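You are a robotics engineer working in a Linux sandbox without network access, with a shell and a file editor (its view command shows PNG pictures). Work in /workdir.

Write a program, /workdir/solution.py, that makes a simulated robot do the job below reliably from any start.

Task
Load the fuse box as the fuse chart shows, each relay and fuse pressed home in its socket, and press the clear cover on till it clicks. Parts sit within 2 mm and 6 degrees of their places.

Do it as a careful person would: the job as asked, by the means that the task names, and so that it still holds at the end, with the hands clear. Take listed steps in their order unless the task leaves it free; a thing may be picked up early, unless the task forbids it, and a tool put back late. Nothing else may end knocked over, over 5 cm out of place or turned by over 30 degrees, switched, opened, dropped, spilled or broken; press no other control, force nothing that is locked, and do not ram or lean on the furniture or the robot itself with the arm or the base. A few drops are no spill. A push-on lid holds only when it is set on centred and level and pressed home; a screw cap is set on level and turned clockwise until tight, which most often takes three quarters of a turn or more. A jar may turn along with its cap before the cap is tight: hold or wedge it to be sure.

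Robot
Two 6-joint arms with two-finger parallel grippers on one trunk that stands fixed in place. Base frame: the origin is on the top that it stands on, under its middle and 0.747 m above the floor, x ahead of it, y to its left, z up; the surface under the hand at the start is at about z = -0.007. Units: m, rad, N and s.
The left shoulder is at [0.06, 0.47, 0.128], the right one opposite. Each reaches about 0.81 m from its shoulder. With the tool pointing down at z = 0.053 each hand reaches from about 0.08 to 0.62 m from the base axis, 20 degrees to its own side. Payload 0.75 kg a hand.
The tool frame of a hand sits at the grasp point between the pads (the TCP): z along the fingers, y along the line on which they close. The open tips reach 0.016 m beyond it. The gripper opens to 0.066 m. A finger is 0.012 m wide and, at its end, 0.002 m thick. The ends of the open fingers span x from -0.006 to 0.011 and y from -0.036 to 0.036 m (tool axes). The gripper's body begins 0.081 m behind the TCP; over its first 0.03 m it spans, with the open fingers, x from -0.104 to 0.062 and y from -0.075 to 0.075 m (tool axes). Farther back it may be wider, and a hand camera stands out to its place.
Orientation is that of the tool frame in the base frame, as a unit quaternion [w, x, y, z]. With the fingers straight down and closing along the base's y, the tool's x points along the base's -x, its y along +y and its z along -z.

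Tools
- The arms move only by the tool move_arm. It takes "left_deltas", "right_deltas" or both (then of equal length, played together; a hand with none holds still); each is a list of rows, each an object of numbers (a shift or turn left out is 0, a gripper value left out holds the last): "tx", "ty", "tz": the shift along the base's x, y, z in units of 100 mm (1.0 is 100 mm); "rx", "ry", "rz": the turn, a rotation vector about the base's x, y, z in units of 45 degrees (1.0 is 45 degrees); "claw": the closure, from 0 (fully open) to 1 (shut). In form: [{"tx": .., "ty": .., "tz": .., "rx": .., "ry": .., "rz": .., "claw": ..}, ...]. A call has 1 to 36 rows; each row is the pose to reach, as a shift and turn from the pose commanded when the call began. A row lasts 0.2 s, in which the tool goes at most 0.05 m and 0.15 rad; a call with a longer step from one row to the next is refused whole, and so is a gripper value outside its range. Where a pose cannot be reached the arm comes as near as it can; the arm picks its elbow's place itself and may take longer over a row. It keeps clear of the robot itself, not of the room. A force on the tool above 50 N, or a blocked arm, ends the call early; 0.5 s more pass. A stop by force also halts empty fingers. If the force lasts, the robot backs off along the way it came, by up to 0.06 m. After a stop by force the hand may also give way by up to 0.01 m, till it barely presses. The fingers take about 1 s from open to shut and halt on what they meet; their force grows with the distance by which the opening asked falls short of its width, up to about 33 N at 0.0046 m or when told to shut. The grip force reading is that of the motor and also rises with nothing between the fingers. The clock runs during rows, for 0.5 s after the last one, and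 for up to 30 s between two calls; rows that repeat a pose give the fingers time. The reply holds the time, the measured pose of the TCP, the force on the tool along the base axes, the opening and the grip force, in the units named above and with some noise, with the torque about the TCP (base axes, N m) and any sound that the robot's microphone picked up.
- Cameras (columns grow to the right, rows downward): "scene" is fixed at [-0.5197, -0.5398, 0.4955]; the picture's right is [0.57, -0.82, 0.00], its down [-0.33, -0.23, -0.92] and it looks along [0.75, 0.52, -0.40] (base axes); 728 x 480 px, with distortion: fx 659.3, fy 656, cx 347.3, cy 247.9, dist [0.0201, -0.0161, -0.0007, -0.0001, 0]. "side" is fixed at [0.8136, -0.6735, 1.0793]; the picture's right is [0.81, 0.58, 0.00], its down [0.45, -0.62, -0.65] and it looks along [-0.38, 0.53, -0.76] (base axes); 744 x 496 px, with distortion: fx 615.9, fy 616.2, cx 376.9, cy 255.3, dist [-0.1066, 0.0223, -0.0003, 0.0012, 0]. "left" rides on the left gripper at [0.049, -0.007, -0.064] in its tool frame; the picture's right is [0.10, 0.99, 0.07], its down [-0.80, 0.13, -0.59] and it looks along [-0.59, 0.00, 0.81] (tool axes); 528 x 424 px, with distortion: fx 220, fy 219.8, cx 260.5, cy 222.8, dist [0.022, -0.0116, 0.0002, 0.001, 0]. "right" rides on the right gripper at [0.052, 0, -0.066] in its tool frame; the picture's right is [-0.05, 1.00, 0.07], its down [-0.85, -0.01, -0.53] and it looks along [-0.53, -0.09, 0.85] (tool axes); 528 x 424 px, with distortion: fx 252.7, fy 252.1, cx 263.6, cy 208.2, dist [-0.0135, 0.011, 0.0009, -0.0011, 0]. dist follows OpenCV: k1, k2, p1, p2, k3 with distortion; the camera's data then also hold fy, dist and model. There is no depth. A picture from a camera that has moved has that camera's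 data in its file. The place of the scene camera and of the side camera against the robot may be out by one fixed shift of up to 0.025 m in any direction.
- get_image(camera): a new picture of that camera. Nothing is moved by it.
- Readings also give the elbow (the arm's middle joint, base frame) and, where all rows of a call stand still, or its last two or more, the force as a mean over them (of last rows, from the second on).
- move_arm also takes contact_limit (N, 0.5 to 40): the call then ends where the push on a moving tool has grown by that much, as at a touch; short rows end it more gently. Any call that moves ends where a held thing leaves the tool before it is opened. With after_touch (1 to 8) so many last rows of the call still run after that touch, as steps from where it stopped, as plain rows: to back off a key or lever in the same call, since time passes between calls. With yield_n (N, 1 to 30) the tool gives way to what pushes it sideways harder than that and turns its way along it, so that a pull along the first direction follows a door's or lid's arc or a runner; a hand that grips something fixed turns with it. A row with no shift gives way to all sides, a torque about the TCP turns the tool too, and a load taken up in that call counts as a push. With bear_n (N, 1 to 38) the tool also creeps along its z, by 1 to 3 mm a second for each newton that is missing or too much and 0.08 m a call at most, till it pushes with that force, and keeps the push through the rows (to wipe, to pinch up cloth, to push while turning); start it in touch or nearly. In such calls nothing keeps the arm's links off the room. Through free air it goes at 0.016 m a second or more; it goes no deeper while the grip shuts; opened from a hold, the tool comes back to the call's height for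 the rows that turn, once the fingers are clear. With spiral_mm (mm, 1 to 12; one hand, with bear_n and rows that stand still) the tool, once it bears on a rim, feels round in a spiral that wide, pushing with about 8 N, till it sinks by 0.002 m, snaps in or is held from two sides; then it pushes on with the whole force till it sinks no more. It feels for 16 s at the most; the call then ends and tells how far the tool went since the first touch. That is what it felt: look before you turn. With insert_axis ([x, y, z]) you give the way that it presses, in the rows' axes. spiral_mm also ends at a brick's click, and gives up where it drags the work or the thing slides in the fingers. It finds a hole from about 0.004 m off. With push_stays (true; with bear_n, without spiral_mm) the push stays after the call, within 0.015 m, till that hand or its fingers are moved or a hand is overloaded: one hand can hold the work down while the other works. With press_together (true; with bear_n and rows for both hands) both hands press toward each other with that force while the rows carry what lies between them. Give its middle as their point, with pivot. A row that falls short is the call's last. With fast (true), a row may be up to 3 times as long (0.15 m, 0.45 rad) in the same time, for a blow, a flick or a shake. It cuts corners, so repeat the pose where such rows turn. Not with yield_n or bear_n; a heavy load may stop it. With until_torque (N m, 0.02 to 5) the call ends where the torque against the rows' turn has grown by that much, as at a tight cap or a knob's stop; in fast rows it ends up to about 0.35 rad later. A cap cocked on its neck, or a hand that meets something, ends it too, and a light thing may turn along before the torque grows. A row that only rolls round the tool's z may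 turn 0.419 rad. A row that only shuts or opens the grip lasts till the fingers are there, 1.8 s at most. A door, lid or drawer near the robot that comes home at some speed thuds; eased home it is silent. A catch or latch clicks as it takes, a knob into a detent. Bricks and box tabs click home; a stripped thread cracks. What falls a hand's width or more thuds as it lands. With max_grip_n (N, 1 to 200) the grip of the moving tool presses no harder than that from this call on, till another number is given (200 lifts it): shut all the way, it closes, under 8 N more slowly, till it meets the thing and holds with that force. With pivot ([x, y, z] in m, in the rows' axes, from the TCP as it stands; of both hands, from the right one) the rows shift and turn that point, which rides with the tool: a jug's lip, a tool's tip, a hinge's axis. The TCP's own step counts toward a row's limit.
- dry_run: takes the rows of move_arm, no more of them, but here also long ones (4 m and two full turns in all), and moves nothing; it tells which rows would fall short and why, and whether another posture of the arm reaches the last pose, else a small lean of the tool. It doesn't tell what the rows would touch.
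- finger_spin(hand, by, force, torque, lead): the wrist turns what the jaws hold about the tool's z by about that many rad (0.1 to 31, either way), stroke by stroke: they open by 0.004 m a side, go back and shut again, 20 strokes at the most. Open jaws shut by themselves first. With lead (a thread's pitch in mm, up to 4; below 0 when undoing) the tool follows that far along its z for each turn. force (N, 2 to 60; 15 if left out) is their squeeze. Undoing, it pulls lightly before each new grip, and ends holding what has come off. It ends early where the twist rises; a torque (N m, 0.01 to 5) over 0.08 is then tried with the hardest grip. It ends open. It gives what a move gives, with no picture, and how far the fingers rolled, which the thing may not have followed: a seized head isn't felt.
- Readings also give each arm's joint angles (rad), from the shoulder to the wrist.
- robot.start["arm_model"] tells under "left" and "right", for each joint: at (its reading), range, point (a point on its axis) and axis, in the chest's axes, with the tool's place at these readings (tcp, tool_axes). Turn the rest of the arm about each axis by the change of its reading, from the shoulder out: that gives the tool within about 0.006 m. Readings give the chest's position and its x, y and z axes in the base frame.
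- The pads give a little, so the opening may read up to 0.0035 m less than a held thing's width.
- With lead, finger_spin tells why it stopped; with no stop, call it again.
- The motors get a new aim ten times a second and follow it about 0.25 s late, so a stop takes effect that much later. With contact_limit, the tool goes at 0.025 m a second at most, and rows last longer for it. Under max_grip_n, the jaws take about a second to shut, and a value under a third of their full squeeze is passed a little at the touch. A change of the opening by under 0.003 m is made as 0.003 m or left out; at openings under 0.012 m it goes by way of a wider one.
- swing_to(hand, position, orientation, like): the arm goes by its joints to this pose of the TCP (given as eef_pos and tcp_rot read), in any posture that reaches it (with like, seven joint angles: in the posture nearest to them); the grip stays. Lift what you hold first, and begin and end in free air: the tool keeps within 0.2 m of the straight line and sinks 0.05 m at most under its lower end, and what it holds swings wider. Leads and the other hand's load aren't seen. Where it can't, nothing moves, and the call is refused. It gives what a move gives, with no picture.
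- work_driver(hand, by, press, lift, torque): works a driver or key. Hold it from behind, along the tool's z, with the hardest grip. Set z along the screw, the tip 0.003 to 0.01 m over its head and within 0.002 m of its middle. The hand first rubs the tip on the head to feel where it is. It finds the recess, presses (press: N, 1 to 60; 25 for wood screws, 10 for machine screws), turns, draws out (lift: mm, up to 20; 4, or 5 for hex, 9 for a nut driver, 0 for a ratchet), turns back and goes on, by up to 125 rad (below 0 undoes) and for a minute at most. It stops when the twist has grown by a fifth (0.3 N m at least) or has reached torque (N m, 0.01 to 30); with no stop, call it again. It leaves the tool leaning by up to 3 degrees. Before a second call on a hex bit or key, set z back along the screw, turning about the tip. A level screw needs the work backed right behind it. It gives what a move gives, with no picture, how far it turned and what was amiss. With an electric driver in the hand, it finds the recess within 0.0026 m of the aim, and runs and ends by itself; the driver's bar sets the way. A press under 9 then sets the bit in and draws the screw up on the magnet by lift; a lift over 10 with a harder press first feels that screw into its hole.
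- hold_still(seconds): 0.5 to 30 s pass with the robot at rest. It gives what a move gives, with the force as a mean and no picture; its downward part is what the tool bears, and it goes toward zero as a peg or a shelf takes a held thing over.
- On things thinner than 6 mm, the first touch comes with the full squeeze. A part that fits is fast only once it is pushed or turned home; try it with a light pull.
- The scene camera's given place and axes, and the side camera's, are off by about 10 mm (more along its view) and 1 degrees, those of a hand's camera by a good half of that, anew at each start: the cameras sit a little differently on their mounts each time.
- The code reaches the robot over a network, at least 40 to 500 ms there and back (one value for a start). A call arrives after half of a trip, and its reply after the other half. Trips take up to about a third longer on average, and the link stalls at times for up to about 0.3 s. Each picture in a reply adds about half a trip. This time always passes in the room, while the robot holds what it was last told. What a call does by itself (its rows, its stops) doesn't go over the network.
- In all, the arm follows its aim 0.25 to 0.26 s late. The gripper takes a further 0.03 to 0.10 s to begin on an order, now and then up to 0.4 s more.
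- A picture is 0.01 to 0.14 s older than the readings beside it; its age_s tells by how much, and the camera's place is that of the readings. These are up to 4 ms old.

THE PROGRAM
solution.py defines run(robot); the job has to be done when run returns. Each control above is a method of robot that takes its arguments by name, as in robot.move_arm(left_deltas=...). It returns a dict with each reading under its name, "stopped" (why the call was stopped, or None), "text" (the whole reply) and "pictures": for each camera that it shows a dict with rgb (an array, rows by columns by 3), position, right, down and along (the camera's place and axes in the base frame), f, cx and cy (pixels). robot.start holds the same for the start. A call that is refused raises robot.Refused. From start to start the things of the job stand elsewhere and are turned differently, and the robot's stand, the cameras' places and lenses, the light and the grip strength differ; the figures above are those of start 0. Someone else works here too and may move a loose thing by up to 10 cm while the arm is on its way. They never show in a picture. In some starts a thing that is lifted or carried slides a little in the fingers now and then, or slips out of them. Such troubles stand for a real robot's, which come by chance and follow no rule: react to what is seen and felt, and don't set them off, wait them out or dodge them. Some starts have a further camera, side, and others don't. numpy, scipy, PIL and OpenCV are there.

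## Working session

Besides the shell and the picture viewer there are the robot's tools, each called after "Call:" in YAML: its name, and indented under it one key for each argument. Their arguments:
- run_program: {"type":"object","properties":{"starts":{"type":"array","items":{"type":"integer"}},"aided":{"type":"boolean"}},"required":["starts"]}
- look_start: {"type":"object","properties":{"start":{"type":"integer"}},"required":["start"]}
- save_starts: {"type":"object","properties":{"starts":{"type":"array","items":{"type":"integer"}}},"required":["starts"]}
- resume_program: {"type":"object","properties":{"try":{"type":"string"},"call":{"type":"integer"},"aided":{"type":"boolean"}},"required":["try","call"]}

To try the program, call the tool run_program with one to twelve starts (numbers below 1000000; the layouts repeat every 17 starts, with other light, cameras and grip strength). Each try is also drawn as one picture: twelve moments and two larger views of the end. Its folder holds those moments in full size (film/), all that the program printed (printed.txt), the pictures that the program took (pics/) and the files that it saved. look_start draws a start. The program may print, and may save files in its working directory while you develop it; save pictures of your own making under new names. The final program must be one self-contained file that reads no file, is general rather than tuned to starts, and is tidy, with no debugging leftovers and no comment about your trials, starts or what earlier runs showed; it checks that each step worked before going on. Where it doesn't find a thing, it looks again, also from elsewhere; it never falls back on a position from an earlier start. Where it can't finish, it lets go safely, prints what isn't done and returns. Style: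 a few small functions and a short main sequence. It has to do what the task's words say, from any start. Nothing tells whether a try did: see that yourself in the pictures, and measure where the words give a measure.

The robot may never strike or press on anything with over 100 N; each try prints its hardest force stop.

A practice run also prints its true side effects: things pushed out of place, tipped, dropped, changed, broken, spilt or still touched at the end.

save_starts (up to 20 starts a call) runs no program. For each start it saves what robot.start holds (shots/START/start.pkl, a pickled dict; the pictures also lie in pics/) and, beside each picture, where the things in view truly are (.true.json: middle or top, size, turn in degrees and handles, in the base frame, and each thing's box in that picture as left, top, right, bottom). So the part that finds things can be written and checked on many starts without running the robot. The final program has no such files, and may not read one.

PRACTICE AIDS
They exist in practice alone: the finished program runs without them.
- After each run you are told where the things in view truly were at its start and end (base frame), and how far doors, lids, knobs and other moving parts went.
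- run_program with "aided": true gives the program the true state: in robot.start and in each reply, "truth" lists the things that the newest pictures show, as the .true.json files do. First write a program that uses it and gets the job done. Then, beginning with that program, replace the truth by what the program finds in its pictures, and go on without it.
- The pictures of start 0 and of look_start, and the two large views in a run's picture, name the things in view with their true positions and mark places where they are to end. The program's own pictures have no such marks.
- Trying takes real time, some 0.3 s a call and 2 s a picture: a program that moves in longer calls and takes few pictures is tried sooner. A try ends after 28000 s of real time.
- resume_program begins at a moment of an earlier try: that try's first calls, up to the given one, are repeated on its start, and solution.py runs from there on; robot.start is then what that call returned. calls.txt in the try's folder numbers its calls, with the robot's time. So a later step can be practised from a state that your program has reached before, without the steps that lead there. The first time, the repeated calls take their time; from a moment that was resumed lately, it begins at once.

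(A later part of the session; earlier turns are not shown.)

```bash
cd /workdir && cat src/e_parts.py src/f_bench.py
```

```text
# ---------------------------------------------------------------- colours

LABELS = ["hidden", "other", "table", "tint", "black", "grey", "white", "warm", "green", "blue"]
TONES = {"red": (0, 0.68), "orange": (19, 0.55), "tan": (35, 0.38), "yellow": (47, 0.52)}  # hue and saturation


def hue_of(rgb):
    """Hue in degrees, saturation and brightness."""
    r, g, b = np.moveaxis(rgb, -1, 0)
    x, y, value = r - (g + b) / 2, 0.866 * (g - b), np.maximum(np.maximum(r, g), b)
    return np.degrees(np.arctan2(y, x)), np.hypot(x, y) / (value + 15), value


def unhidden(view):
    """The pixels that the hand's own fingers leave free."""
    free, tool = np.ones(view.rgb.shape[:2], np.uint8), view.arm.place(view.q)
    for side in (-1, 1):
        blade = [finger_point(side, view.width, *p) for p in product((0, 0.03, 0.07), (0, 1), (0, 1))]
        for points in (blade, blade[4:] + [(0.033, side * 0.15, -0.04), (-0.03, side * 0.15, -0.06)]):
            cv2.fillConvexPoly(free, cv2.convexHull(np.int32(view.pixels(carry(tool, np.array(points))))), 0)
    return cv2.erode(free, np.ones((7, 7))) > 0


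def colours_at(views, points):
    """The colours that the pictures show at these points."""
    return np.vstack([sample(v.rgb, v.pixels(points[None]))[sample(np.uint8(unhidden(v)), v.pixels(points[None])) > 0]
                      * v.arm.gain for v in views])


def balance_colours(arm, views, box, scale):
    """Sets the camera's gain by the sockets' grey, and notes the table's colour."""
    tops = np.array([middle + X * x for _, _, middle in SOCKETS[:5] for x in (-6, 0, 6)]) * MM * scale
    arm.gain = np.float32(arm.gain * (145, 148, 155) / np.median(colours_at(views, carry(box, tops)), 0))
    around = colours_at(views, lattice((0.1, -0.4, box[2, 3]), (0.45, 0.4, box[2, 3]), 0.01))
    arm.table = np.median(around[(around[:, 1] > 1.15 * around[:, 0]) & (around[:, 1] > 95)], 0)


def labels_of(view):
    """Names the colour of each pixel."""
    if view.labels is None:
        hue, strength, value = hue_of(view.rgb * view.arm.gain)
        table_hue, table_strength, table_value = hue_of(view.arm.table)
        greenish = abs(hue % 360 - table_hue % 360) < 30
        tests = {"hidden": ~unhidden(view),
                 "black": (value < 42) | (value < 112) & (strength * (value + 15) < 16),
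                 "warm": (strength > 0.22) & (-25 < hue) & (hue < 75),
                 "blue": (strength > 0.27) & (-160 < hue) & (hue < -115),
                 "green": (abs(hue - 138) < 22) & (strength * value > table_strength * table_value
                                                   + np.where(value > 1.22 * table_value, 8, 22)),
                 "tint": greenish & (value < 0.7 * table_value),
                 "table": greenish & (strength > 0.62 * table_strength),
                 "white": (strength > 0.03) & (abs(hue - 40) < 60),
                 "grey": strength < 0.16}
        view.labels = np.select(list(tests.values()), list(map(LABELS.index, tests)), LABELS.index("other")).astype(np.uint8)
    return view.labels


def label_for(colour):
    return "warm" if colour in TONES else colour


def labels_at(view, points):
    return sample(labels_of(view), view.pixels(points), cv2.INTER_NEAREST)


# ---------------------------------------------------------------- things in pictures

def worth(rest=-1, **scores):
    """What each colour counts where a block should show."""
    return np.array([({"hidden": 0} | scores).get(name, rest) for name in LABELS], np.float32)


class Shape:
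    """A thing as upright blocks, each given by x, y, foot, width, depth and height in mm, and by its colours."""

    def __init__(self, blocks, scale):
        numbers = np.array([block[:6] for block in blocks]) * MM * scale
        self.halves, self.worths = numbers[:, 3:] / 2, np.array([block[6] for block in blocks])
        self.middles = numbers[:, :3] + self.halves * Z
        self.corners = self.middles[:, None] + self.halves[:, None] * list(product((-1, 1), repeat=3))
        self.T, self.seated, self.home = None, False, False
        self.alike = np.all(self.worths[:, None] == self.worths, 2)
        self.patches, self.edges = ([np.array(c) for c in zip(*rows)] for rows in (self.list_patches(), self.list_edges()))

    def list_patches(self):
        """Small pieces of the outer surface: middle, normal times area, and block."""
        for (block, half), axis, s in product(enumerate(self.halves), np.eye(3), (-1, 1)):
            counts = np.where(axis, 1, np.ceil(half * 5.5 / self.halves.max())).astype(int)
            area = 4 * half.prod() / (half @ axis) / counts.prod()
            for index in np.ndindex(*counts * (half[axis == 0].min() > MM / 2)):
                middle = self.middles[block] + half * ((2 * np.array(index) + 1) / counts - 1 + s * axis)
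                if not np.all(abs(middle + s * axis * 1e-5 - self.middles) < self.halves, 1).any():
                    yield middle, s * axis * area, block

    def list_edges(self):
        """Points on the edges, with the way along, the way outward and the block."""
        for (block, half), k, a, b in product(enumerate(self.halves), range(3), (-1, 1), (-1, 1)):
            along, u, v = np.roll(np.eye(3), -k, 0)
            count = int(half[k] * 16 / min(self.halves.max(), 0.04))
            for t in (np.arange(count) - (count - 1) / 2) * 1.5 / max(count, 1):
                yield self.middles[block] + half * (a * u + b * v + t * along), along, a * u + b * v, block

    def likeness(self, views, turns, places):
        """How well the pictures' colours suit each of many poses, about 1 for the right one."""
        points, normals, blocks = self.patches
        points, normals = points @ turns.transpose(0, 2, 1) + places[:, None], normals @ turns.transpose(0, 2, 1)
        total = 0
        for view in views:
            area = np.maximum(normals @ unit(view.T[:3, 3] - places[0]), 0)
            total = total + (area * self.worths[blocks, labels_at(view, points)]).sum(1)
        return total / len(views) / (0.33 * norm(self.patches[1], axis=1).sum())

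    def crossings(self, view, T, points):
        """Which blocks lie on the lines of sight to points in the thing's frame, and which of them in front."""
        to_eye = unit(carry(inv(T), view.T[:3, 3]) - points)[:, None] + 1e-9
        ends = (self.middles + self.halves * [[[[-1]]], [[[1]]]] - points[:, None]) / to_eye
        enter, leave = ends.min(0).max(2), ends.max(0).min(2)
        return enter < leave, (enter < leave) & (leave > 0)

    def outline(self, view, T):
        """The edge points that stand against another colour in this picture, the ways along and outward."""
        points, along, outward, blocks = self.edges
        crossed, in_front = self.crossings(view, T, points + outward * 0.1 * MM)
        keep = ~np.any(in_front | crossed & self.alike[blocks], 1) & (labels_at(view, carry(T, points)[None])[0] > 0)
        return carry(T, points[keep]), along[keep] @ T[:3, :3].T, outward[keep] @ T[:3, :3].T


class Part(Shape):
    """A relay or fuse: x across its width, z toward its head, the origin where the blades begin."""

    def __init__(self, kind, colour, socket, scale):
        (w, t, h), own, length = BODY[kind], label_for(colour), BLADE[kind][2]
        if kind in ("power", "micro"):
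            dark, metal = worth(black=1, tint=0.3, warm=0), worth(warm=2, **{own: 0})
            can = dark if own == "black" else worth(grey=1, other=0, white=-0.5, black=-0.3, warm=-0.3)
            blocks = [(0, 0, 0, w, t, 2.5, dark), (0, 0, 2.5, w - 0.6, t - 1.1, h - 2.5, can)]
        else:
            plastic, metal = worth(grey=-0.5, white=-0.5, **{own: 1}), worth(grey=1, white=0.3, other=0, **{own: 0})
            blocks = [(0, 0, 0, w - 0.9, t - 1.2, h - 2, plastic), (0, 0, h - 2, w, t, 2, plastic)]
        super().__init__(blocks + [(x, y, -length, *BLADE[kind], metal) for x, y in BLADE_PLACES[kind]], scale)
        self.name = f"{colour} {kind} {'relay' if kind in ('power', 'micro') else 'fuse'}"
        self.kind, self.colour, self.looks, self.socket = kind, colour, (kind, own), pose(socket * MM * scale)
        self.size, self.blade = np.array(BODY[kind]) * MM * scale, length * MM * scale
        self.centre, self.tone = Z * self.size[2] / 2, None

    def tone_in(self, views):
        """Hue and saturation of the body."""
        hue, strength, _ = hue_of(colours_at(views, carry(self.T, self.centre + lattice(-self.size / 4, self.size / 4, 0.002))))
        warm = (strength > 0.22) & (abs(hue - 25) < 50)
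        return np.median([hue[warm], strength[warm]], 1) if warm.any() else np.zeros(2)


LYING = spin(X, np.pi / 2)


def search_pose(shape, views, centre, table):
    """Climbs from many poses around a centre toward the ones that suit the colours best."""
    random = np.random.default_rng(0)
    rests = [(LYING, 12), (spin(X, 0.9), 8), (spin(Y, np.pi / 2), 6), (np.eye(4), 4), (DOWN, 4)]
    turns = np.array([(spin(Z, a) @ rest)[:3, :3] for rest, n in rests for a in np.arange(n) * (2 if n > 4 else 1) * np.pi / n])
    centres, n = np.tile(centre, (len(turns), 1)), 10
    corners = lattice(-shape.size / 2, shape.size / 2, 1)
    for step in np.geomspace(1, 0.12, 14):
        noise = random.normal(size=(len(turns) * n, 6)) * step * (np.arange(len(turns) * n) % n > 0)[:, None]
        turns = Rotation.from_rotvec(noise[:, 3:] * (0.1, 0.1, 0.2)).as_matrix() @ np.repeat(turns, n, 0)
        centres = np.repeat(centres, n, 0) + noise[:, :3] * shape.size[0] * 0.1
        centres[:, 2] = np.maximum(centres[:, 2], table - MM - (turns[:, 2] @ corners.T).min(1))
        score = shape.likeness(views, turns, centres - turns @ shape.centre) - 0.06 * np.arccos(abs(turns[:, 2, 1]) * 0.9999)
        best = score.reshape(-1, n).argmax(1) + np.arange(0, len(turns), n)
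        best = best[np.argsort(-score[best])][:max(4, int(len(best) * 0.8))]
        turns, centres = turns[best], centres[best]
    return [pose(c - R @ shape.centre, turn_of(R)) for R, c in zip(turns, centres)]


def edge_misses(found, T):
    """How many pixels a thing's points lie beside the edges found for them."""
    return np.concatenate([[]] + [((view.pixels(carry(T, points)) - uv) * normal).sum(1) for view, points, uv, normal in found])


def refine_pose(shape, views, T, spread=(0.003, 0.003, 0.003, 0.1, 0.1, 0.1), reaches=(4, 3, 2, 1.5)):
    """Lays the outline onto the pictures' edges, within a spread along the thing's own axes.

    Gives the pose and the share of the outline that is found.
    """
    x = np.zeros(6)
    for reach in reaches:
        now, found, count = T @ pose(x[:3], x[3:]), [], 0
        for view in views:
            points, along, outward = shape.outline(view, now)
            if len(points):
                uv, normal, contrast = edges_near(view, np.float32(view.rgb), points, along, outward, reach)
                found.append((view, *(a[contrast > 8] for a in (carry(inv(now), points), uv, normal))))
                count += len(points)
        soft = reach / 4
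        x = least_squares(lambda x: np.r_[np.arcsinh(edge_misses(found, T @ pose(x[:3], x[3:])) / soft) * soft, x / spread],
                          x, x_scale=spread, max_nfev=8).x
    T = T @ pose(x[:3], x[3:])
    return T, np.sum(abs(edge_misses(found, T)) < 0.7) / max(count, 20)


def likeness(shape, views, T):
    return shape.likeness(views, T[None, :3, :3], T[None, :3, 3])[0]


def fit_part(part, views, centre, ground, *guesses):
    """The pose of a part that rests on a map of heights near a centre, and how sure it is, up to about 1."""
    fits = []
    for T in (*guesses, *search_pose(part, views, centre, ground.min())):
        T, share = refine_pose(part, views, T)
        points = carry(T, part.edges[0])
        afloat = np.clip((points[:, 2] - ground[cell_of(points)]).min() - 0.003, 0, 0.01)
        fits.append((T, (share + likeness(part, views, T)) / 2 - 30 * afloat))
    return max(fits, key=lambda fit: fit[1])


# ---------------------------------------------------------------- what stands where

BOX, LEDGE, COVER, HANDLE = (212, 138, 30), 22, (212, 138, 54), (59, 10, 20)
RACKS = [((214, 164), [("power", 60 * i, 56) for i in (-1, 0, 1)] + [("micro", 30 * i, 6) for i in (-1, 1)]
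          + [("large", 42 * i, -41) for i in range(-2, 3)]),
         ((216, 71), [("small", 34 * (i - 2.5), 3) for i in range(6)])]


FIELD = (GRID[..., 0] > -0.05) & (abs(GRID[..., 1]) < 0.6)


def votes(views, z):
    """For each colour, a map of the share of the pictures that show it at this height."""
    tally, cells = np.zeros((len(LABELS), *CELLS), np.float32), np.indices(CELLS)
    for view in views:
        warp = view.K @ inv(view.T)[:3] @ [[0, CELL, CORNER[0]], [CELL, 0, CORNER[1]], [0, 0, z], [0, 0, 1]]
        labels = cv2.warpPerspective(labels_of(view), warp, CELLS[::-1], flags=cv2.WARP_INVERSE_MAP)
        slope = ((GRID - view.T[:2, 3])**2).sum(2) / (view.T[2, 3] - z)**2
        ahead = warp[2, 0] * cells[1] + warp[2, 1] * cells[0] + warp[2, 2] > 0
        tally[labels, *cells] += ahead / (1 + slope)**3
    return dict(zip(LABELS[1:], tally[1:] / (tally[1:].sum(0) + 0.05)))


def best_views(views, point, count=6):
    """The nearest and steepest pictures that show a point."""
    showing = [v for v in views if labels_at(v, point + lattice((-.015, -.015, 0), (.015, .015, 0), 1)[None]).all()]
    return sorted(showing, key=lambda v: norm((v.T[:3, 3] - point) * (2, 2, 1)))[:count]


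def find_slab(evidence, size, z):
    """The level pose at which a rectangle covers most of a map."""
    best = (-np.inf, None)
    for angle in np.radians(np.arange(0, 180, 3)):
        patch = np.zeros((81, 81), np.float32)
        corners = carry(spin(Z, angle), lattice(-size / 2, size / 2, 1))[:, 1::-1] / CELL / 2 + 40
        cv2.fillConvexPoly(patch, cv2.convexHull(np.int32(corners * 16)), 1, shift=4)
        _, cover, _, at = cv2.minMaxLoc(cv2.filter2D(np.float32(evidence[::2, ::2]), -1, patch / patch.sum()))
        if cover > best[0]:
            best = cover, pose((*GRID[2 * at[1], 2 * at[0]], z), Z * angle)
    return best[1]


def raise_heights(heights, thing):
    """Enters a thing into a map of heights."""
    for corners in carry(thing.T, thing.corners):
        patch = np.zeros(CELLS, np.uint8)
        cv2.fillConvexPoly(patch, cv2.convexHull(np.int32((corners[:, :2] - CORNER)[:, ::-1] / CELL * 16)), 1, shift=4)
        np.maximum(heights, corners[:, 2].max(), out=heights, where=patch > 0)


def robot_heights():
    """The arms' bases and the camera's pole."""
    off = abs(abs(GRID - (0.06, 0)) - (0, 0.47))
    base, pole = norm(off, axis=2), norm(np.maximum(GRID, (0, -1)), axis=2)
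    return np.select([pole < 0.035, pole < 0.058, base < 0.075, (off.max(2) < 0.1) & (off.sum(2) < 0.145), off.max(2) < 0.11],
                     [0.5, 0.07, 0.2, 0.022, 0.002], -1)


class Cover(Shape):
    """The clear cover with its handle; its rim goes round the box's deck as a blade goes into a slot."""

    def __init__(self, scale):
        super().__init__([(0, 0, 0, *COVER, worth(0, tint=1)), (0, 0, COVER[2], *HANDLE, worth(black=1))], scale)
        self.name, self.socket, self.blade = "cover", pose(Z * LEDGE * MM * scale), (BOX[2] - LEDGE) * MM * scale
        self.centre, self.rest = self.middles[1], None


class Bench:
    """The table and all that is on it."""

    def __init__(self, arms, box, scale):
        self.arms, self.scale, self.table, self.doubted, self.rounds = arms, scale, box[2, 3], [], 0
        self.parts = [Part(*socket, scale) for socket in SOCKETS]
        self.box = Shape([(0, 0, 0, *BOX, worth()), (0, 0, 0, 248, 26, 5, worth())]
                         + [(x, y, 0, *SOCKET_TOP[kind], z, worth()) for kind, _, (x, y, z) in SOCKETS], scale)
        self.box.T, self.cover, self.fixed, self.ground, self.bare = box, Cover(scale), None, None, None

    def heights(self, things, ground=None):
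        heights = np.full(CELLS, self.table, np.float32) if ground is None else ground.copy()
        for thing in things:
            if thing.T is not None:
                raise_heights(heights, thing)
        return heights

    def space(self, without=None):
        return Space(self.heights([t for t in (self.box, self.cover, *self.parts) if t is not without], self.fixed))

    def take_stock(self, views):
        """Finds the box, signs, racks, cover and loose parts in the pictures."""
        floor, top = votes(views, self.table), votes(views, self.table + 0.03)
        self.bare = floor["table"] + floor["tint"] > 0.4
        near = norm(GRID - self.box.T[:2, 3], axis=2) < 0.26
        slab = find_slab((top["black"] - top["table"] - top["tint"] - top["white"]) * near, self.box.halves[0] * 2, self.table)
        self.box.T = max(slab, slab @ spin(Z, np.pi), key=lambda T: T[:, 0] @ self.box.T[:, 0])
        self.track_box(best_views(views, slab[:3, 3], 4), 0.021)
        boxed = self.heights([self.box]) > self.table + MM
        tinted = sum(level["tint"] - 3 * level["table"] for level in (floor, votes(views, self.table + 0.055)))
        self.cover.T = self.settle(self.cover, views, find_slab(tinted * ~boxed, self.cover.halves[0] * 2, self.table))[0]
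        signs, racks, white = self.sign_heights(floor), [], votes(views, self.table + 0.01)
        field = FIELD & (robot_heights() < 0.04) & (signs < self.table + 0.002)
        white = np.where(field & ~boxed, white["white"] + white["grey"] - 2 * white["table"], -1)
        for size, sockets in RACKS:
            racks.append(self.find_rack(views, white, size, sockets))
            white[self.heights(racks) > self.table + MM] = -1
        self.fixed = self.heights(racks, np.maximum(robot_heights(), signs))
        self.ground = np.where(field, self.heights([self.box], self.fixed), self.table)
        self.find_parts(views, field)

    def track_box(self, views, reach=0.009):
        """Finds the box, which slides easily, within a reach of where it was."""
        points, along, outward = box_edges()
        points, T, free = points * self.scale, self.box.T, []
        greys = [view.rgb.mean(2, dtype=np.float32) for view in views]
        for view in views:
            screens = [(part, T @ part.socket) for part in self.parts if part.seated]
            screens += [(view.arm.load, view.arm.place(view.q) @ view.arm.held)] if isinstance(view.arm.load, Part) else []
            free.append(np.all([labels_at(view, carry(T, points)[None])[0] > 0]
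                               + [~thing.crossings(view, S, carry(inv(S) @ T, points))[1].any(1) for thing, S in screens], 0))
        shifts, turns = lattice((-reach, -reach, 0), (reach, reach, 0), 0.0015), np.arange(-8 * reach, 8 * reach, 0.017)

        def contrast(turn):
            sides = [carry(T @ spin(Z, turn), points + outward * out) + shifts[:, None] for out in (-MM, MM)]
            return sum(np.tanh(np.subtract(*(sample(grey, view.pixels(side[:, seen][:, ::2])) for side in sides)) / 30).sum(1)
                       for view, grey, seen in zip(views, greys, free) if seen.any()) + np.zeros(len(shifts))
        turn, shift = divmod(np.argmax([contrast(turn) for turn in turns]), len(shifts))
        T, x = pose(shifts[shift]) @ T @ spin(Z, turns[turn]), np.zeros(6)
        spread = (0.003, 0.003, 0.0005, 0.002, 0.002, 0.03)
        for pixels in (4, 2, 1.5):
            now, found = nudged(T, x), []
            for view, grey, seen in zip(views, greys, free):
                uv, normal, fall = edges_near(view, grey, carry(now, points), along @ now[:3, :3].T, outward @ now[:3, :3].T, pixels)
                found.append((view, *(a[seen & (fall > 5)] for a in (points, uv, normal))))
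            x = least_squares(lambda x: np.r_[edge_misses(found, nudged(T, x)), x / spread / 2], x, x_scale=spread,
                              loss="cauchy", f_scale=pixels / 4, max_nfev=12).x
        share = np.sum(abs(edge_misses(found, nudged(T, x))) < 0.7) / max(np.sum(free), 60)
        log('  box', (nudged(T, x) - self.box.T)[:3, 3] * 1e3, np.degrees(turns[turn] + x[5]), share, np.sum(free))  # DEV
        if share < 0.3:
            raise Trouble("the box is not where it was")
        self.box.T = nudged(T, x * (1, 1, 0, 0, 0, 1))
        for thing in (*self.parts, self.cover):
            thing.T = self.box.T @ thing.socket if thing.seated else thing.T
        return nudged(T, x)

    def settle(self, shape, views, T):
        """Refines the pose of a big thing that stands level."""
        near = best_views(views, T[:3, 3], 8)
        fits = [refine_pose(shape, near, T @ pose(shift), (0.02, 0.02, 3e-4, 1e-3, 1e-3, 0.1), (6, 4, 3, 2, 1.5))
                for shift in lattice((-0.006, -0.006, 0), (0.006, 0.006, 0), 0.0061)]
        log('settle', max(f[1] for f in fits), (max(fits, key=lambda fit: fit[1])[0] - T)[:3, 3] * 1e3)  # DEV
        return max(fits, key=lambda fit: fit[1])

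    def sign_heights(self, floor):
        """The signs lean back from where the table is last seen."""
        seen = ndimage.binary_opening(floor["table"] + floor["tint"] > 0.3, np.ones((3, 3)))
        pieces, _ = ndimage.label(ndimage.grey_opening(~seen & (GRID[..., 0] > 0.36), (25, 25)))
        sign = np.isin(pieces, pieces[-1]) & (pieces > 0)
        rise = np.minimum(np.cumsum(np.maximum.accumulate(sign), 0) * CELL * 1.9, 0.32)
        return self.table + ndimage.maximum_filter1d(rise, 9, 1)

    def find_rack(self, views, white, size, sockets):
        rack = Shape([(0, 0, 0, *size, 10, worth())]
                     + [(x, y, 10, *SOCKET_TOP[kind], BLADE[kind][2] + 1.5, worth()) for kind, x, y in sockets], self.scale)
        T = self.settle(rack, views, find_slab(white, rack.halves[0] * 2, self.table))[0]
        slots = np.array([(x + a, y + b, BLADE[kind][2] + 11.5) for kind, x, y in sockets for a, b in BLADE_PLACES[kind]])
        near = best_views(views, T[:3, 3])
        rack.T = min(T, T @ spin(Z, np.pi), key=lambda T: colours_at(near, carry(T, slots * MM * self.scale)).mean())
        return rack

    def spots(self, levels, label, field):
        """Where a part of this colour may be."""
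        maps = np.array([ndimage.uniform_filter(level[label], 7 if label in ("black", "grey") else 4)
                         for level in levels.values()])
        evidence = maps.max(0) * field
        if label in ("black", "grey"):
            evidence *= ndimage.maximum_filter(np.max([level["warm"] for level in levels.values()], 0) * field, 25) > 0.35
        evidence = ndimage.gaussian_filter(evidence, 2)
        for _ in range(16):
            i, j = np.unravel_index(evidence.argmax(), CELLS)
            if evidence[i, j] > 0.12:
                around = maps[:, i - 8:i + 9, j - 8:j + 9]
                yield np.r_[GRID[i, j], list(levels)[(around**3).sum((1, 2)).argmax()]]
            evidence[norm(GRID - GRID[i, j], axis=2) < 0.02] = 0

    def find_parts(self, views, field):
        """Gives each loose part the best fit that no surer one overlaps."""
        loose = [part for part in self.parts if not part.seated]
        levels = {z: votes(views, z) for z in self.table + np.array([4, 13, 22, 32]) * MM}
        field = field & (self.heights([self.box]) < self.table + 0.02)
        fits = []
        for like in {part.looks: part for part in loose}.values():
            for spot in self.spots(levels, like.looks[1], field):
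                if near := best_views(views, spot):
                    T, sure = fit_part(like, near, spot, self.ground)
                    doubts = sum(looks == like.looks and norm(place - spot) < 0.02 for looks, place in self.doubted)
                    fits.append((sure - 0.2 * doubts, sure, T, like))
        for part in loose:
            part.T = None
        for _, sure, T, like in sorted(fits, key=lambda fit: -fit[0]):
            unfound = [p for p in loose if p.T is None and p.looks == like.looks]
            apart = all(norm(carry(p.T, p.centre) - carry(T, like.centre)) > 0.35 * (p.size[0] + like.size[0])
                        for p in self.parts if p.T is not None)
            if sure > 0.35 and unfound and apart:
                unfound[0].T = T
                unfound[0].tone = unfound[0].tone_in(best_views(views, T[:3, 3]) or views)
                unfound[0].sure = sure  # DEV
            elif apart and sure > 0.45: log('  spare', like.looks, sure, T[:3, 3] * 1e3)  # DEV
        self.sort_colours()

    def sort_colours(self):
        """Tells red, orange, tan and yellow fuses apart by comparing them."""
        for kind in ("large", "small"):
            group = [part for part in self.parts if part.looks == (kind, "warm") and not part.seated]
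            found = [(part.T, part.tone) for part in group]
            cost = [0 if T is None else norm((tone - TONES[part.colour]) * (1, 40))**2 for part in group for T, tone in found]
            for i, j in zip(*linear_sum_assignment(np.reshape(cost, (len(group),) * 2) - np.eye(len(group)))):
                group[i].T, group[i].tone = found[j]
```

```bash
cd /workdir && cat src/g_plan.py src/h_do.py
```

```text
# ---------------------------------------------------------------- choosing grips

TIP = finger_point(1, 0, 0, 0.5, 0)
STEEPEST = np.radians(56)
Grip = namedtuple("Grip", "T width cost axis")  # the tool's pose in the part's frame, and the part's axis it closes along


@lru_cache
def grips_on(part):
    """All the ways to pinch a part; shallow, off-centre and lengthwise ones cost more."""
    grips = []
    for axis, angle, flip in product(range(3), np.radians(np.arange(0, 360, 5)), (1, -1)):
        closing, u, v = np.roll(np.eye(3), -axis, 0)
        inward = np.cos(angle) * u + np.sin(angle) * v
        R = np.column_stack([np.cross(flip * closing, inward), flip * closing, inward])
        room = part.size * (0.45, 0.43, 0.34) - abs(R[:, 0]) * 5 * MM
        deepest = np.sign(inward) * np.minimum(abs(inward) * 7 * MM, np.where(abs(inward) > 0.4, room, 1))
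        depth = 1 / max(abs(inward) / part.size)
        for back, aside in product((0, 0.22, 0.42), (0, -0.3, 0.3)):
            T = np.eye(4)
            T[:3, :3] = R
            T[:3, 3] = (part.centre + deepest - back * depth * inward + aside * R[:, 0] / max(abs(R[:, 0]) / part.size)
                        - R @ TIP - closing * Z * part.blade / 2)
            cost = 6 * back + 5 * abs(aside) + (0, 1.5, 5)[axis] - 0.4 * R[2, 0]
            grips.append(Grip(T, part.size[axis] + closing[2] * part.blade, cost, axis))
    return grips


def seat_for(bench, space, arm, part, held):
    """The way round in which a part held like this can be stuck into its socket, or None."""
    fingers = finger_points(part.size[0] + 0.003)
    for turn in (np.eye(4), spin(Z, np.pi)):
        T = bench.box.T @ part.socket @ turn @ pose(Z * part.blade * 0.45) @ inv(held)
        if (abs(held[1, 0]) > 0.95 and -T[2, 2] > np.cos(STEEPEST) and space.admits(arm, T, gap=0.003)
                and space.gap(carry(T, fingers), 0) > MM and space.opens_upward(arm, raised(T, part.blade), fingers)):
            return turn
    return None


def snugness(space, T, width):
    """What the fingers' nearness to other things costs, and the best opening to come down with."""
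    options = []
    for spare, cost in ((0.011, 0), (0.007, 0.8), (0.004, 2.5)):
        points = carry(T, finger_points(width + spare))
        hits = np.clip([-space.gap(points, aside) / MM - 1.5 for aside in (0, 2, 4)], 0, None)
        options.append((cost + np.minimum(hits, 2) @ (2, 1, 0.5) + hits[0], width + spare))
    return min(options)


def choose_grip(bench, part, favoured=None):
    """The arm, grip and opening to take a part with; best are those that can go straight to the socket."""
    space, options = bench.space(part), []
    for grip in grips_on(part):
        T = part.T @ grip.T
        arms = [arm for arm in bench.arms if -T[2, 2] > np.cos(STEEPEST) and space.admits(arm, T)]
        if arms:
            cost, opening = snugness(space, T, grip.width)
            cost += grip.cost + T[2, 2] + 3 * abs(T[2, 1])
            for arm in arms:
                direct = grip.cost < 1.4 and seat_for(bench, space, arm, part, inv(grip.T)) is not None
                far = norm(T[:3, 3] - shoulder(arm.side))
                options.append((cost + 3 * (not direct) + 2 * far - (arm is favoured), arm, grip, opening))
    for cost, arm, grip, opening in sorted(options, key=lambda option: option[0]):
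        T, fingers = part.T @ grip.T, finger_points(opening)
        if space.opens_upward(arm, raised(T, 0.01), fingers) and space.allows(arm, space.above(arm, T, fingers), T):
            log('  grip', arm.name, 'axis', grip.axis, 'cost', cost, grip.cost, 'lean', np.degrees(np.arccos(-(part.T @ grip.T)[2, 2])), 'B' if grip.T[2, 0] > 0 else 'A', opening * 1e3 - grip.width * 1e3)  # DEV
            return arm, grip, opening
    raise Trouble(f"the {part.name} cannot be gripped where it lies")


def choose_cover_grip(bench):
    """The arm and grip that carry the cover most upright, and the way round in which it goes on."""
    cover, space = bench.cover, bench.space(bench.cover)
    halves = (np.eye(4), spin(Z, np.pi))
    for lean in np.radians(sorted(range(-40, 41, 5), key=abs)):
        options = []
        for arm, flip, turn in product(bench.arms, halves, halves):
            grip = pose(cover.centre - Z * (0.007 - 0.005 * abs(lean))) @ flip @ spin(Y, lean) @ DOWN @ pose(-TIP)
            ends = [cover.T @ grip, bench.box.T @ cover.socket @ turn @ grip]
            if all(space.admits(arm, T) and arm.reaches(raised(T, 0.09), 0.15) for T in ends):
                options.append((abs(arm.solve(ends[0]) - arm.solve(ends[1])).max(), arm, grip, turn))
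        for _, arm, grip, turn in sorted(options, key=lambda option: option[0]):
            if space.allows(arm, raised(cover.T @ grip, 0.05), cover.T @ grip):
                log('  cover grip', arm.name, np.degrees(lean))  # DEV
                return arm, Grip(grip, 0.012 * bench.scale, 0, 1), turn
    raise Trouble("no arm reaches both the cover and the box")


def laid_flat(bench, arm, T):
    """The tool pose that sets the held part on the table as nearly in a pose as the hand can."""
    tool = T @ inv(arm.held)
    excess = max(np.arccos(np.clip(-tool[2, 2], -1, 1)) - np.radians(52 if abs(tool[2, 1]) < 0.3 else 40), 0)
    tool = nudged(tool, np.r_[0, 0, 0, unit(np.cross(tool[:3, 2], -Z)) * excess])
    return raised(tool, bench.table + MM - carry(tool, front_points(arm))[:, 2].min()), excess


def choose_rest(bench, arm):
    """Where to set the held part down so that an arm can take it from there straight to its socket."""
    part, space = arm.load, bench.space(arm.load)
    takers = [(other, grip) for grip in grips_on(part) for other in bench.arms
              if grip.cost < 1 and grip.T[1, 2] < -0.55 and seat_for(bench, space, other, part, inv(grip.T)) is not None]
    free = ndimage.distance_transform_edt(bench.bare & FIELD & (space.maps[0] < bench.table + MM))[::15, ::15] * CELL
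    spots = np.insert(GRID[::15, ::15][free > 0.03], 2, bench.table + part.size[1] / 2, 1)
    costs = norm(spots - arm.place()[:3, 3], axis=1) + norm(spots - bench.box.T[:3, 3], axis=1) / 2
    costs -= 15 * np.minimum(free[free > 0.03], 0.05)
    for spot in spots[np.argsort(costs)]:
        options = []
        for yaw, flip in product(np.radians(np.arange(0, 360, 20)), (0, np.pi)):
            T = pose(spot, Z * yaw) @ LYING
            tool, excess = laid_flat(bench, arm, T @ spin(Z, flip))
            if excess < 1.2 and space.admits(arm, tool) and space.opens_upward(arm, tool, front_points(arm)):
                able = [other is not arm for other, grip in takers
                        if all(space.admits(other, T @ spin(Y, a) @ grip.T, gap=0.009) for a in (-0.12, 0.12))
                        and other.reaches(raised(T @ grip.T, 0.05), 0.12)]
                if able:
                    options.append((3 * excess + min(able) + 0.2 * abs(arm.solve(tool) - arm.read()).max(), tool))
        for _, tool in sorted(options, key=lambda option: option[0])[:2]:
            if space.allows(arm, space.above(arm, tool, front_points(arm)), tool):
                return tool
    raise Trouble(f"no place to set the {part.name} down")


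# ---------------------------------------------------------------- looking round

SURVEY = [(0.08, 0.3), (0.11, 0.1), (0.29, 0.07), (0.49, 0.07), (0.49, 0.24), (0.29, 0.23), (0.2, 0.38), (0.32, 0.43), (0.48, 0.4)]
# Bearing and lean of the camera, its distance and the wrist's roll for the pictures that calibrate an arm.
BOX_VIEWS = [(0, 0, 0.2, -140), (180, 35, 0.24, -90), (90, 30, 0.24, -50), (0, 15, 0.22, 0), (180, 45, 0.26, 0),
             (-90, 30, 0.24, 20), (0, 0, 0.2, 70), (180, 30, 0.3, 110), (0, 0, 0.24, 140)]


def park(space, arm):
    T = pose((0.27, 0.47 * arm.side, 0.2)) @ DOWN
    if norm((arm.place() - T)[:3, 3]) > 0.05:
        space.travel(arm, T)


def make_way(space, arms, arm):
    for other in arms:
        if other is not arm:
            park(space, other)


def survey(space, arm, wish=Z):
    return [space.look(arm, np.array([x, y * arm.side, 0]), 0.27, wish) for x, y in SURVEY]


def find_box(space, arm):
    for x, y in ((0.3, 0), (0.22, 0.08), (0.38, -0.08)):
        T, points = search_box(space.look(arm, np.array([x, y, 0]), 0.33, roll=arm.side))
        if len(points) > 250:
            return pose(T[:3, 3] * (1, 1, 0), Z * heading(T[:, 0]))
    raise Trouble("the fuse box was not found")


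def set_up(arms):
    """Calibrates both arms on the box and finds what is on the table."""
    space, views, box = Space(unseen_heights()), {}, None
    for arm in arms:
        arm.reset()
    for arm in arms:
        make_way(space, arms, arm)
        views[arm] = survey(space, arm)
        box = find_box(space, arm) if box is None else box
        for bearing, lean, distance, roll in BOX_VIEWS:
            wish = slant(heading(box[:3, 3] - shoulder(arm.side)) + np.radians(bearing), np.radians(lean))
            views[arm].append(space.look(arm, box[:3, 3] + 0.04 * Z, distance, wish, np.radians(roll)))
    bench = Bench(arms, *calibrate(arms, sum(views.values(), []), box))
    for arm in arms:
        calibrate_roll(arm, views[arm])
        balance_colours(arm, views[arm], bench.box.T, bench.scale)
    bench.take_stock(sum(views.values(), []))
    return bench


def look_again(bench):
    """Looks the table over anew, each time from another side."""
    bench.rounds += 1
    space, views = Space(np.maximum(bench.fixed, bench.table + 0.09)), []
    for arm in bench.arms:
        make_way(space, bench.arms, arm)
        views += survey(space, arm, slant(2.4 * (bench.rounds - 1), 0.3))
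    bench.take_stock(views)


def examine(bench, arm, part):
    """Finds a part's pose from close by, from sides where nothing is in the way."""
    space, centre, views = bench.space(), carry(part.T, part.centre), []
    make_way(space, bench.arms, arm)
    others = bench.space(part)
    ways = [way for way in SLANTS if others.gap(centre + way * np.arange(6, 120, 3)[:, None] * MM, 4) > 0] or SLANTS
    out = heading(centre - shoulder(arm.side))
    for bearing in (1.6, -1.6, 3.1, 0):
        views.append(space.look(arm, centre, 0.14, slant(out + bearing, 0.45), ways=ways))
        if len(views) > 1:
            T, sure = fit_part(part, views, centre, bench.ground, part.T)
            log('  examine', sure, (T - part.T)[:3, 3] * 1e3, T[2, :3] * 100, 'z', (carry(T, part.centre)[2] - bench.table - part.size[1] / 2) * 1e3)  # DEV
            if not 0.2 < sure < 0.62:
                break
    snap('examine', views, part, T)  # DEV
    if sure < 0.42:
        bench.doubted.append((part.looks, centre))
        part.T = None
        raise Trouble(f"the {part.name} is not where it was seen")
    part.T = T
    part.tone = part.tone_in(views)
    bench.sort_colours()
    if part.T is not T:
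        raise Trouble(f"another fuse was taken for the {part.name}")


def examine_cover(bench, arm):
    cover, space = bench.cover, bench.space()
    make_way(space, bench.arms, arm)
    out = heading(cover.T[:3, 3] - shoulder(arm.side))
    views = [space.look(arm, cover.T[:3, 3], 0.3, slant(out + bearing, 0.3), roll) for bearing, roll in ((1.6, -1), (3.1, 0), (-1.6, 1))]
    T, share = bench.settle(cover, views, cover.T)
    snap('examine', views, cover, T)  # DEV
    cover.T = cover.rest = T if share > 0.4 else None
    if cover.T is None:
        raise Trouble("the cover is not where it was seen")


def inspect(bench, things):
    """Looks whether things that were put in stand in their places, and whether they are all the way down."""
    space, centre = bench.space(), np.mean([carry(thing.T, thing.middles[0]) for thing in things], 0)
    arm = min(bench.arms, key=lambda arm: norm(centre - shoulder(arm.side)))
    make_way(space, bench.arms, arm)
    views = [space.look(arm, centre, 0.2, slant(heading(-bench.box.T[:, 1]) + bearing, 0.7)) for bearing in (-0.6, 0.6, 3)]
    box = bench.track_box(views)
    for thing in things:
        fits = [refine_pose(thing, views, raised(box @ thing.socket, height), (3e-4, 3e-4, 0.002, 0.01, 0.01, 0.01), (3, 2, 1.5))
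                for height in (0, thing.blade / 2)]
        T, share = max(fits, key=lambda fit: fit[1])
        log('  inspect', thing.name, share, likeness(thing, views, T), (inv(box @ thing.socket) @ T)[:3, 3] * 1e3)  # DEV
        thing.seated = likeness(thing, views, T) > (-0.3 if thing.home else 0.2)
        thing.home = thing.seated and (T - box @ thing.socket)[2, 3] < (0.002 if thing.home else MM)
        thing.T = thing.T if thing.seated else None


# ---------------------------------------------------------------- handling things

def check_hold(arm, view):
    """Notes how the held thing sits in the fingers, if it has slid."""
    thing, tool, fits = arm.load, arm.place(view.q), []
    if arm.width() < 0.002:
        raise Trouble(f"the {thing.name} is no longer in the fingers")
    pinched = abs(arm.held[1, :3])
    spread = np.r_[0.002 - 0.0017 * pinched, 0.01 + 0.01 * pinched]
    for slide in np.array(list(product((-4, -2, 0, 2, 4), [0], (0, 2.5, 5)))) * MM:
        T, share = refine_pose(thing, [view], tool @ pose(slide) @ arm.held, spread, (4, 2.5, 1.5))
        moved = norm(carry(T - tool @ arm.held, thing.centre))
        fits.append((share + likeness(thing, [view], T) - 30 * moved, moved, inv(tool) @ T))
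    sure, moved, held = max(fits, key=lambda fit: fit[0])
    D = inv(arm.held) @ held; log('  hold', sure / 2, carry(D - np.eye(4), thing.centre) * 1e3, np.degrees(turn_of(D)), 'SLID' * int(moved > 0.002), truly(arm, thing, tool @ arm.held)); snap('hold', [view], thing, tool @ held)  # DEV
    if moved > 0.002:
        arm.held = held


def grasp(bench, thing, arm, grip, opening):
    """Comes down on a thing, pinches it and lifts it."""
    space, T = bench.space(thing), thing.T @ grip.T
    make_way(bench.space(), bench.arms, arm)
    bench.space().travel(arm, space.above(arm, raised(T, 0.01), finger_points(opening)), opening)
    up = unit(Z - T[2, 1] * T[:3, 1])
    hover = pose(up * (carry(thing.T, thing.corners)[..., 2].max() + 0.003 - carry(T, TIP)[2]))
    arm.hone(hover @ T, (1, 1, 3))
    view = arm.look()
    now, share = refine_pose(thing, [view], thing.T, (0.0005,) * 3 + (0.01,) * 3, (5, 3, 2))
    log('  hover', share, likeness(thing, [view], now), (now - thing.T)[:3, 3] * 1e3, (arm.place() - hover @ T)[:3, 3] * 1e3); snap('hover', [view], thing, now)  # DEV
    if likeness(thing, [view], now) < -0.3:
        raise Trouble(f"the {thing.name} has moved")
    arm.hone(now @ grip.T, (1.2, 1.2, 0.8))
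    log('  down', (arm.place() - now @ grip.T)[:3, 3] * 1e3, arm.reading('contact_force'))  # DEV
    arm.grip(0)
    held = inv(arm.place()) @ now
    arm.held = nudged(held, np.r_[-Y * held[1, 3], np.cross(held[:3, grip.axis], Y * np.sign(held[1, grip.axis]))])
    log('  width', (arm.width() - grip.width) * 1e3, float(arm.reading('gripper_force')))  # DEV
    if not -0.004 < arm.width() - grip.width < 0.002:
        arm.grip(opening)
        raise Trouble(f"the {thing.name} did not sit right in the fingers")
    arm.load, thing.T = thing, None
    arm.glide(space.above(arm, arm.place(), front_points(arm)), 0.4)
    check_hold(arm, arm.look())


def let_go(arm, spare):
    arm.load.T, arm.load = arm.place() @ arm.held, None
    arm.grip(arm.width() + spare)


def set_down(bench, arm):
    space = bench.space()
    T = bench.cover.rest @ inv(arm.held) if arm.load is bench.cover else choose_rest(bench, arm)
    above = space.above(arm, T, front_points(arm))
    log('  rest', T[:3, 3] * 1e3)  # DEV
    space.travel(arm, above)
    arm.glide(raised(T, -MM))
    let_go(arm, 0.014)
    arm.glide(above, 0.5)


def bear_down(arm, T):
    """Lowers the tool through a pose and presses harder and harder, unless it stays up there; tells whether it sank."""
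    arm.heard, depth = "", 0.003
    for push in (0, 10, 22, 32, 40):
        arm.glide(raised(T, -depth - 0.002), 0.2, push)
        depth = (T - arm.place())[2, 3]
        log('  push', push, (arm.place() - T)[:3, 3] * 1e3, arm.reading('contact_force'), arm.heard)  # DEV
        if arm.clicked() or push and depth < 0.0012 or norm(arm.reading("contact_force")) > 38:
            break
    arm.glide(arm.place())
    return depth > 0.0012 or arm.clicked()


def insert(bench, arm, turn):
    """Sets the held thing into its place and presses till it clicks or goes no farther."""
    thing, space = arm.load, bench.space()

    def tool_at(box, height):
        return raised(box @ thing.socket @ turn, height) @ inv(arm.held)

    above = space.above(arm, tool_at(bench.box.T, thing.blade), front_points(arm))
    space.travel(arm, above)
    views = [arm.look()]
    check_hold(arm, views[0])
    box = bench.track_box(views)
    for aside in np.array([(0, 0, 0), (0, 0, 0), (0, 1.3, 0), (0, -1.3, 0), (1.5, 0, 0), (-1.5, 0, 0)]) * MM:
        arm.glide(tool_at(box @ pose(aside), thing.blade + 0.006), 0.4)
        view = arm.look()
        check_hold(arm, view)
        box, views = bench.track_box([view, *views], 0.0045), []
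        arm.hone(tool_at(box @ pose(aside), thing.blade + 0.003), (0.6, 0.6, 3))
        D = inv(box @ thing.socket @ turn) @ arm.place() @ arm.held; log('  over', D[:3, 3] * 1e3 - Z * thing.blade * 1e3, np.degrees(turn_of(D)), truly(arm, bench.box, box))  # DEV
        if bear_down(arm, tool_at(box @ pose(aside), thing.blade)):
            thing.seated, thing.home = True, arm.clicked()
            let_go(arm, 0.005)
            return arm.glide(above, 0.4)
        snap('rim', [arm.look()], thing, arm.place() @ arm.held)  # DEV
    raise Trouble(f"the {thing.name} did not go into its place")


def press(bench, thing):
    """Presses with the shut fingertips on a thing that stands in its place."""
    space, top = bench.space(), carry(bench.box.T @ thing.socket, Z * thing.corners[..., 2].max())
    for lean, roll, arm in product(np.radians((0, 15, 30, 45)), (0, np.pi), bench.arms):
        T = spin(np.cross(unit(top - shoulder(arm.side)), Z), lean) @ spin(Z, heading(thing.T[:, 0]) + roll) @ DOWN
        T = pose(top) @ T @ pose(-finger_point(1, 0, 0, 0.5 - 0.5 * np.clip(10 * T[2, 0], -1, 1), 0))
        if space.admits(arm, T) and arm.reaches(raised(T, 0.05), 0.15):
            make_way(space, bench.arms, arm)
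            space.travel(arm, raised(T, 0.05), 0)
            arm.hone(raised(T, thing.blade / 2 + 0.005), (0.7, 0.7, 3))
            bear_down(arm, raised(T, thing.blade / 2 + 0.004))
            thing.home = arm.clicked()
            return arm.glide(raised(T, 0.05), 0.4)
    raise Trouble(f"the {thing.name} cannot be reached to press on it")


def back_off(bench):
    """Raises hands that are low, and sets down what they still hold."""
    for arm in bench.arms:
        if arm.width() < 0.002:
            arm.load = None
        space = bench.space()
        if space.clearance(arm, arm.read(), front_points(arm)) < 0.012:
            arm.glide(space.above(arm, arm.place(), front_points(arm)))
        if arm.load is not None:
            set_down(bench, arm)


# ---------------------------------------------------------------- the job

def load_part(bench, part):
    """Takes a part to its socket, or to a free spot if it needs another grip first."""
    if any(other.T is None for other in bench.parts if other.looks == part.looks):
        return look_again(bench)
    arm = choose_grip(bench, part)[0]
    examine(bench, arm, part)
    arm, grip, opening = choose_grip(bench, part, arm)
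    grasp(bench, part, arm, grip, opening)
    turn = seat_for(bench, bench.space(), arm, part, arm.held)
    if turn is None:
        set_down(bench, arm)
    else:
        insert(bench, arm, turn)


def load_cover(bench, cover):
    if cover.T is None:
        return look_again(bench)
    examine_cover(bench, choose_cover_grip(bench)[0])
    arm, grip, turn = choose_cover_grip(bench)
    grasp(bench, cover, arm, grip, 0.03)
    insert(bench, arm, turn)


def bring_home(bench, thing, load):
    """Works at a thing until it has clicked home or is seen to be down."""
    for _ in range(12):
        if thing.home:
            return
        try:
            log(thing.name, bench.arms[0].robot.time, 'call', bench.arms[0].robot.n)  # DEV
            back_off(bench)
            (press if thing.seated else load)(bench, thing)
            if thing.seated and not thing.home:
                inspect(bench, [thing])
        except (Trouble, bench.arms[0].robot.Refused) as trouble:
            log('  TROUBLE', trouble)  # DEV
    raise Trouble(f"the {thing.name} could not be brought home")


def finish(bench):
    """Lets go of what is held and takes both hands away."""
    with suppress(Trouble):
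        back_off(bench)
    for arm in bench.arms:
        with suppress(Trouble):
            park(bench.space(), arm)


def snap(*what): pass  # DEV
def truly(*what): return ''  # DEV
```

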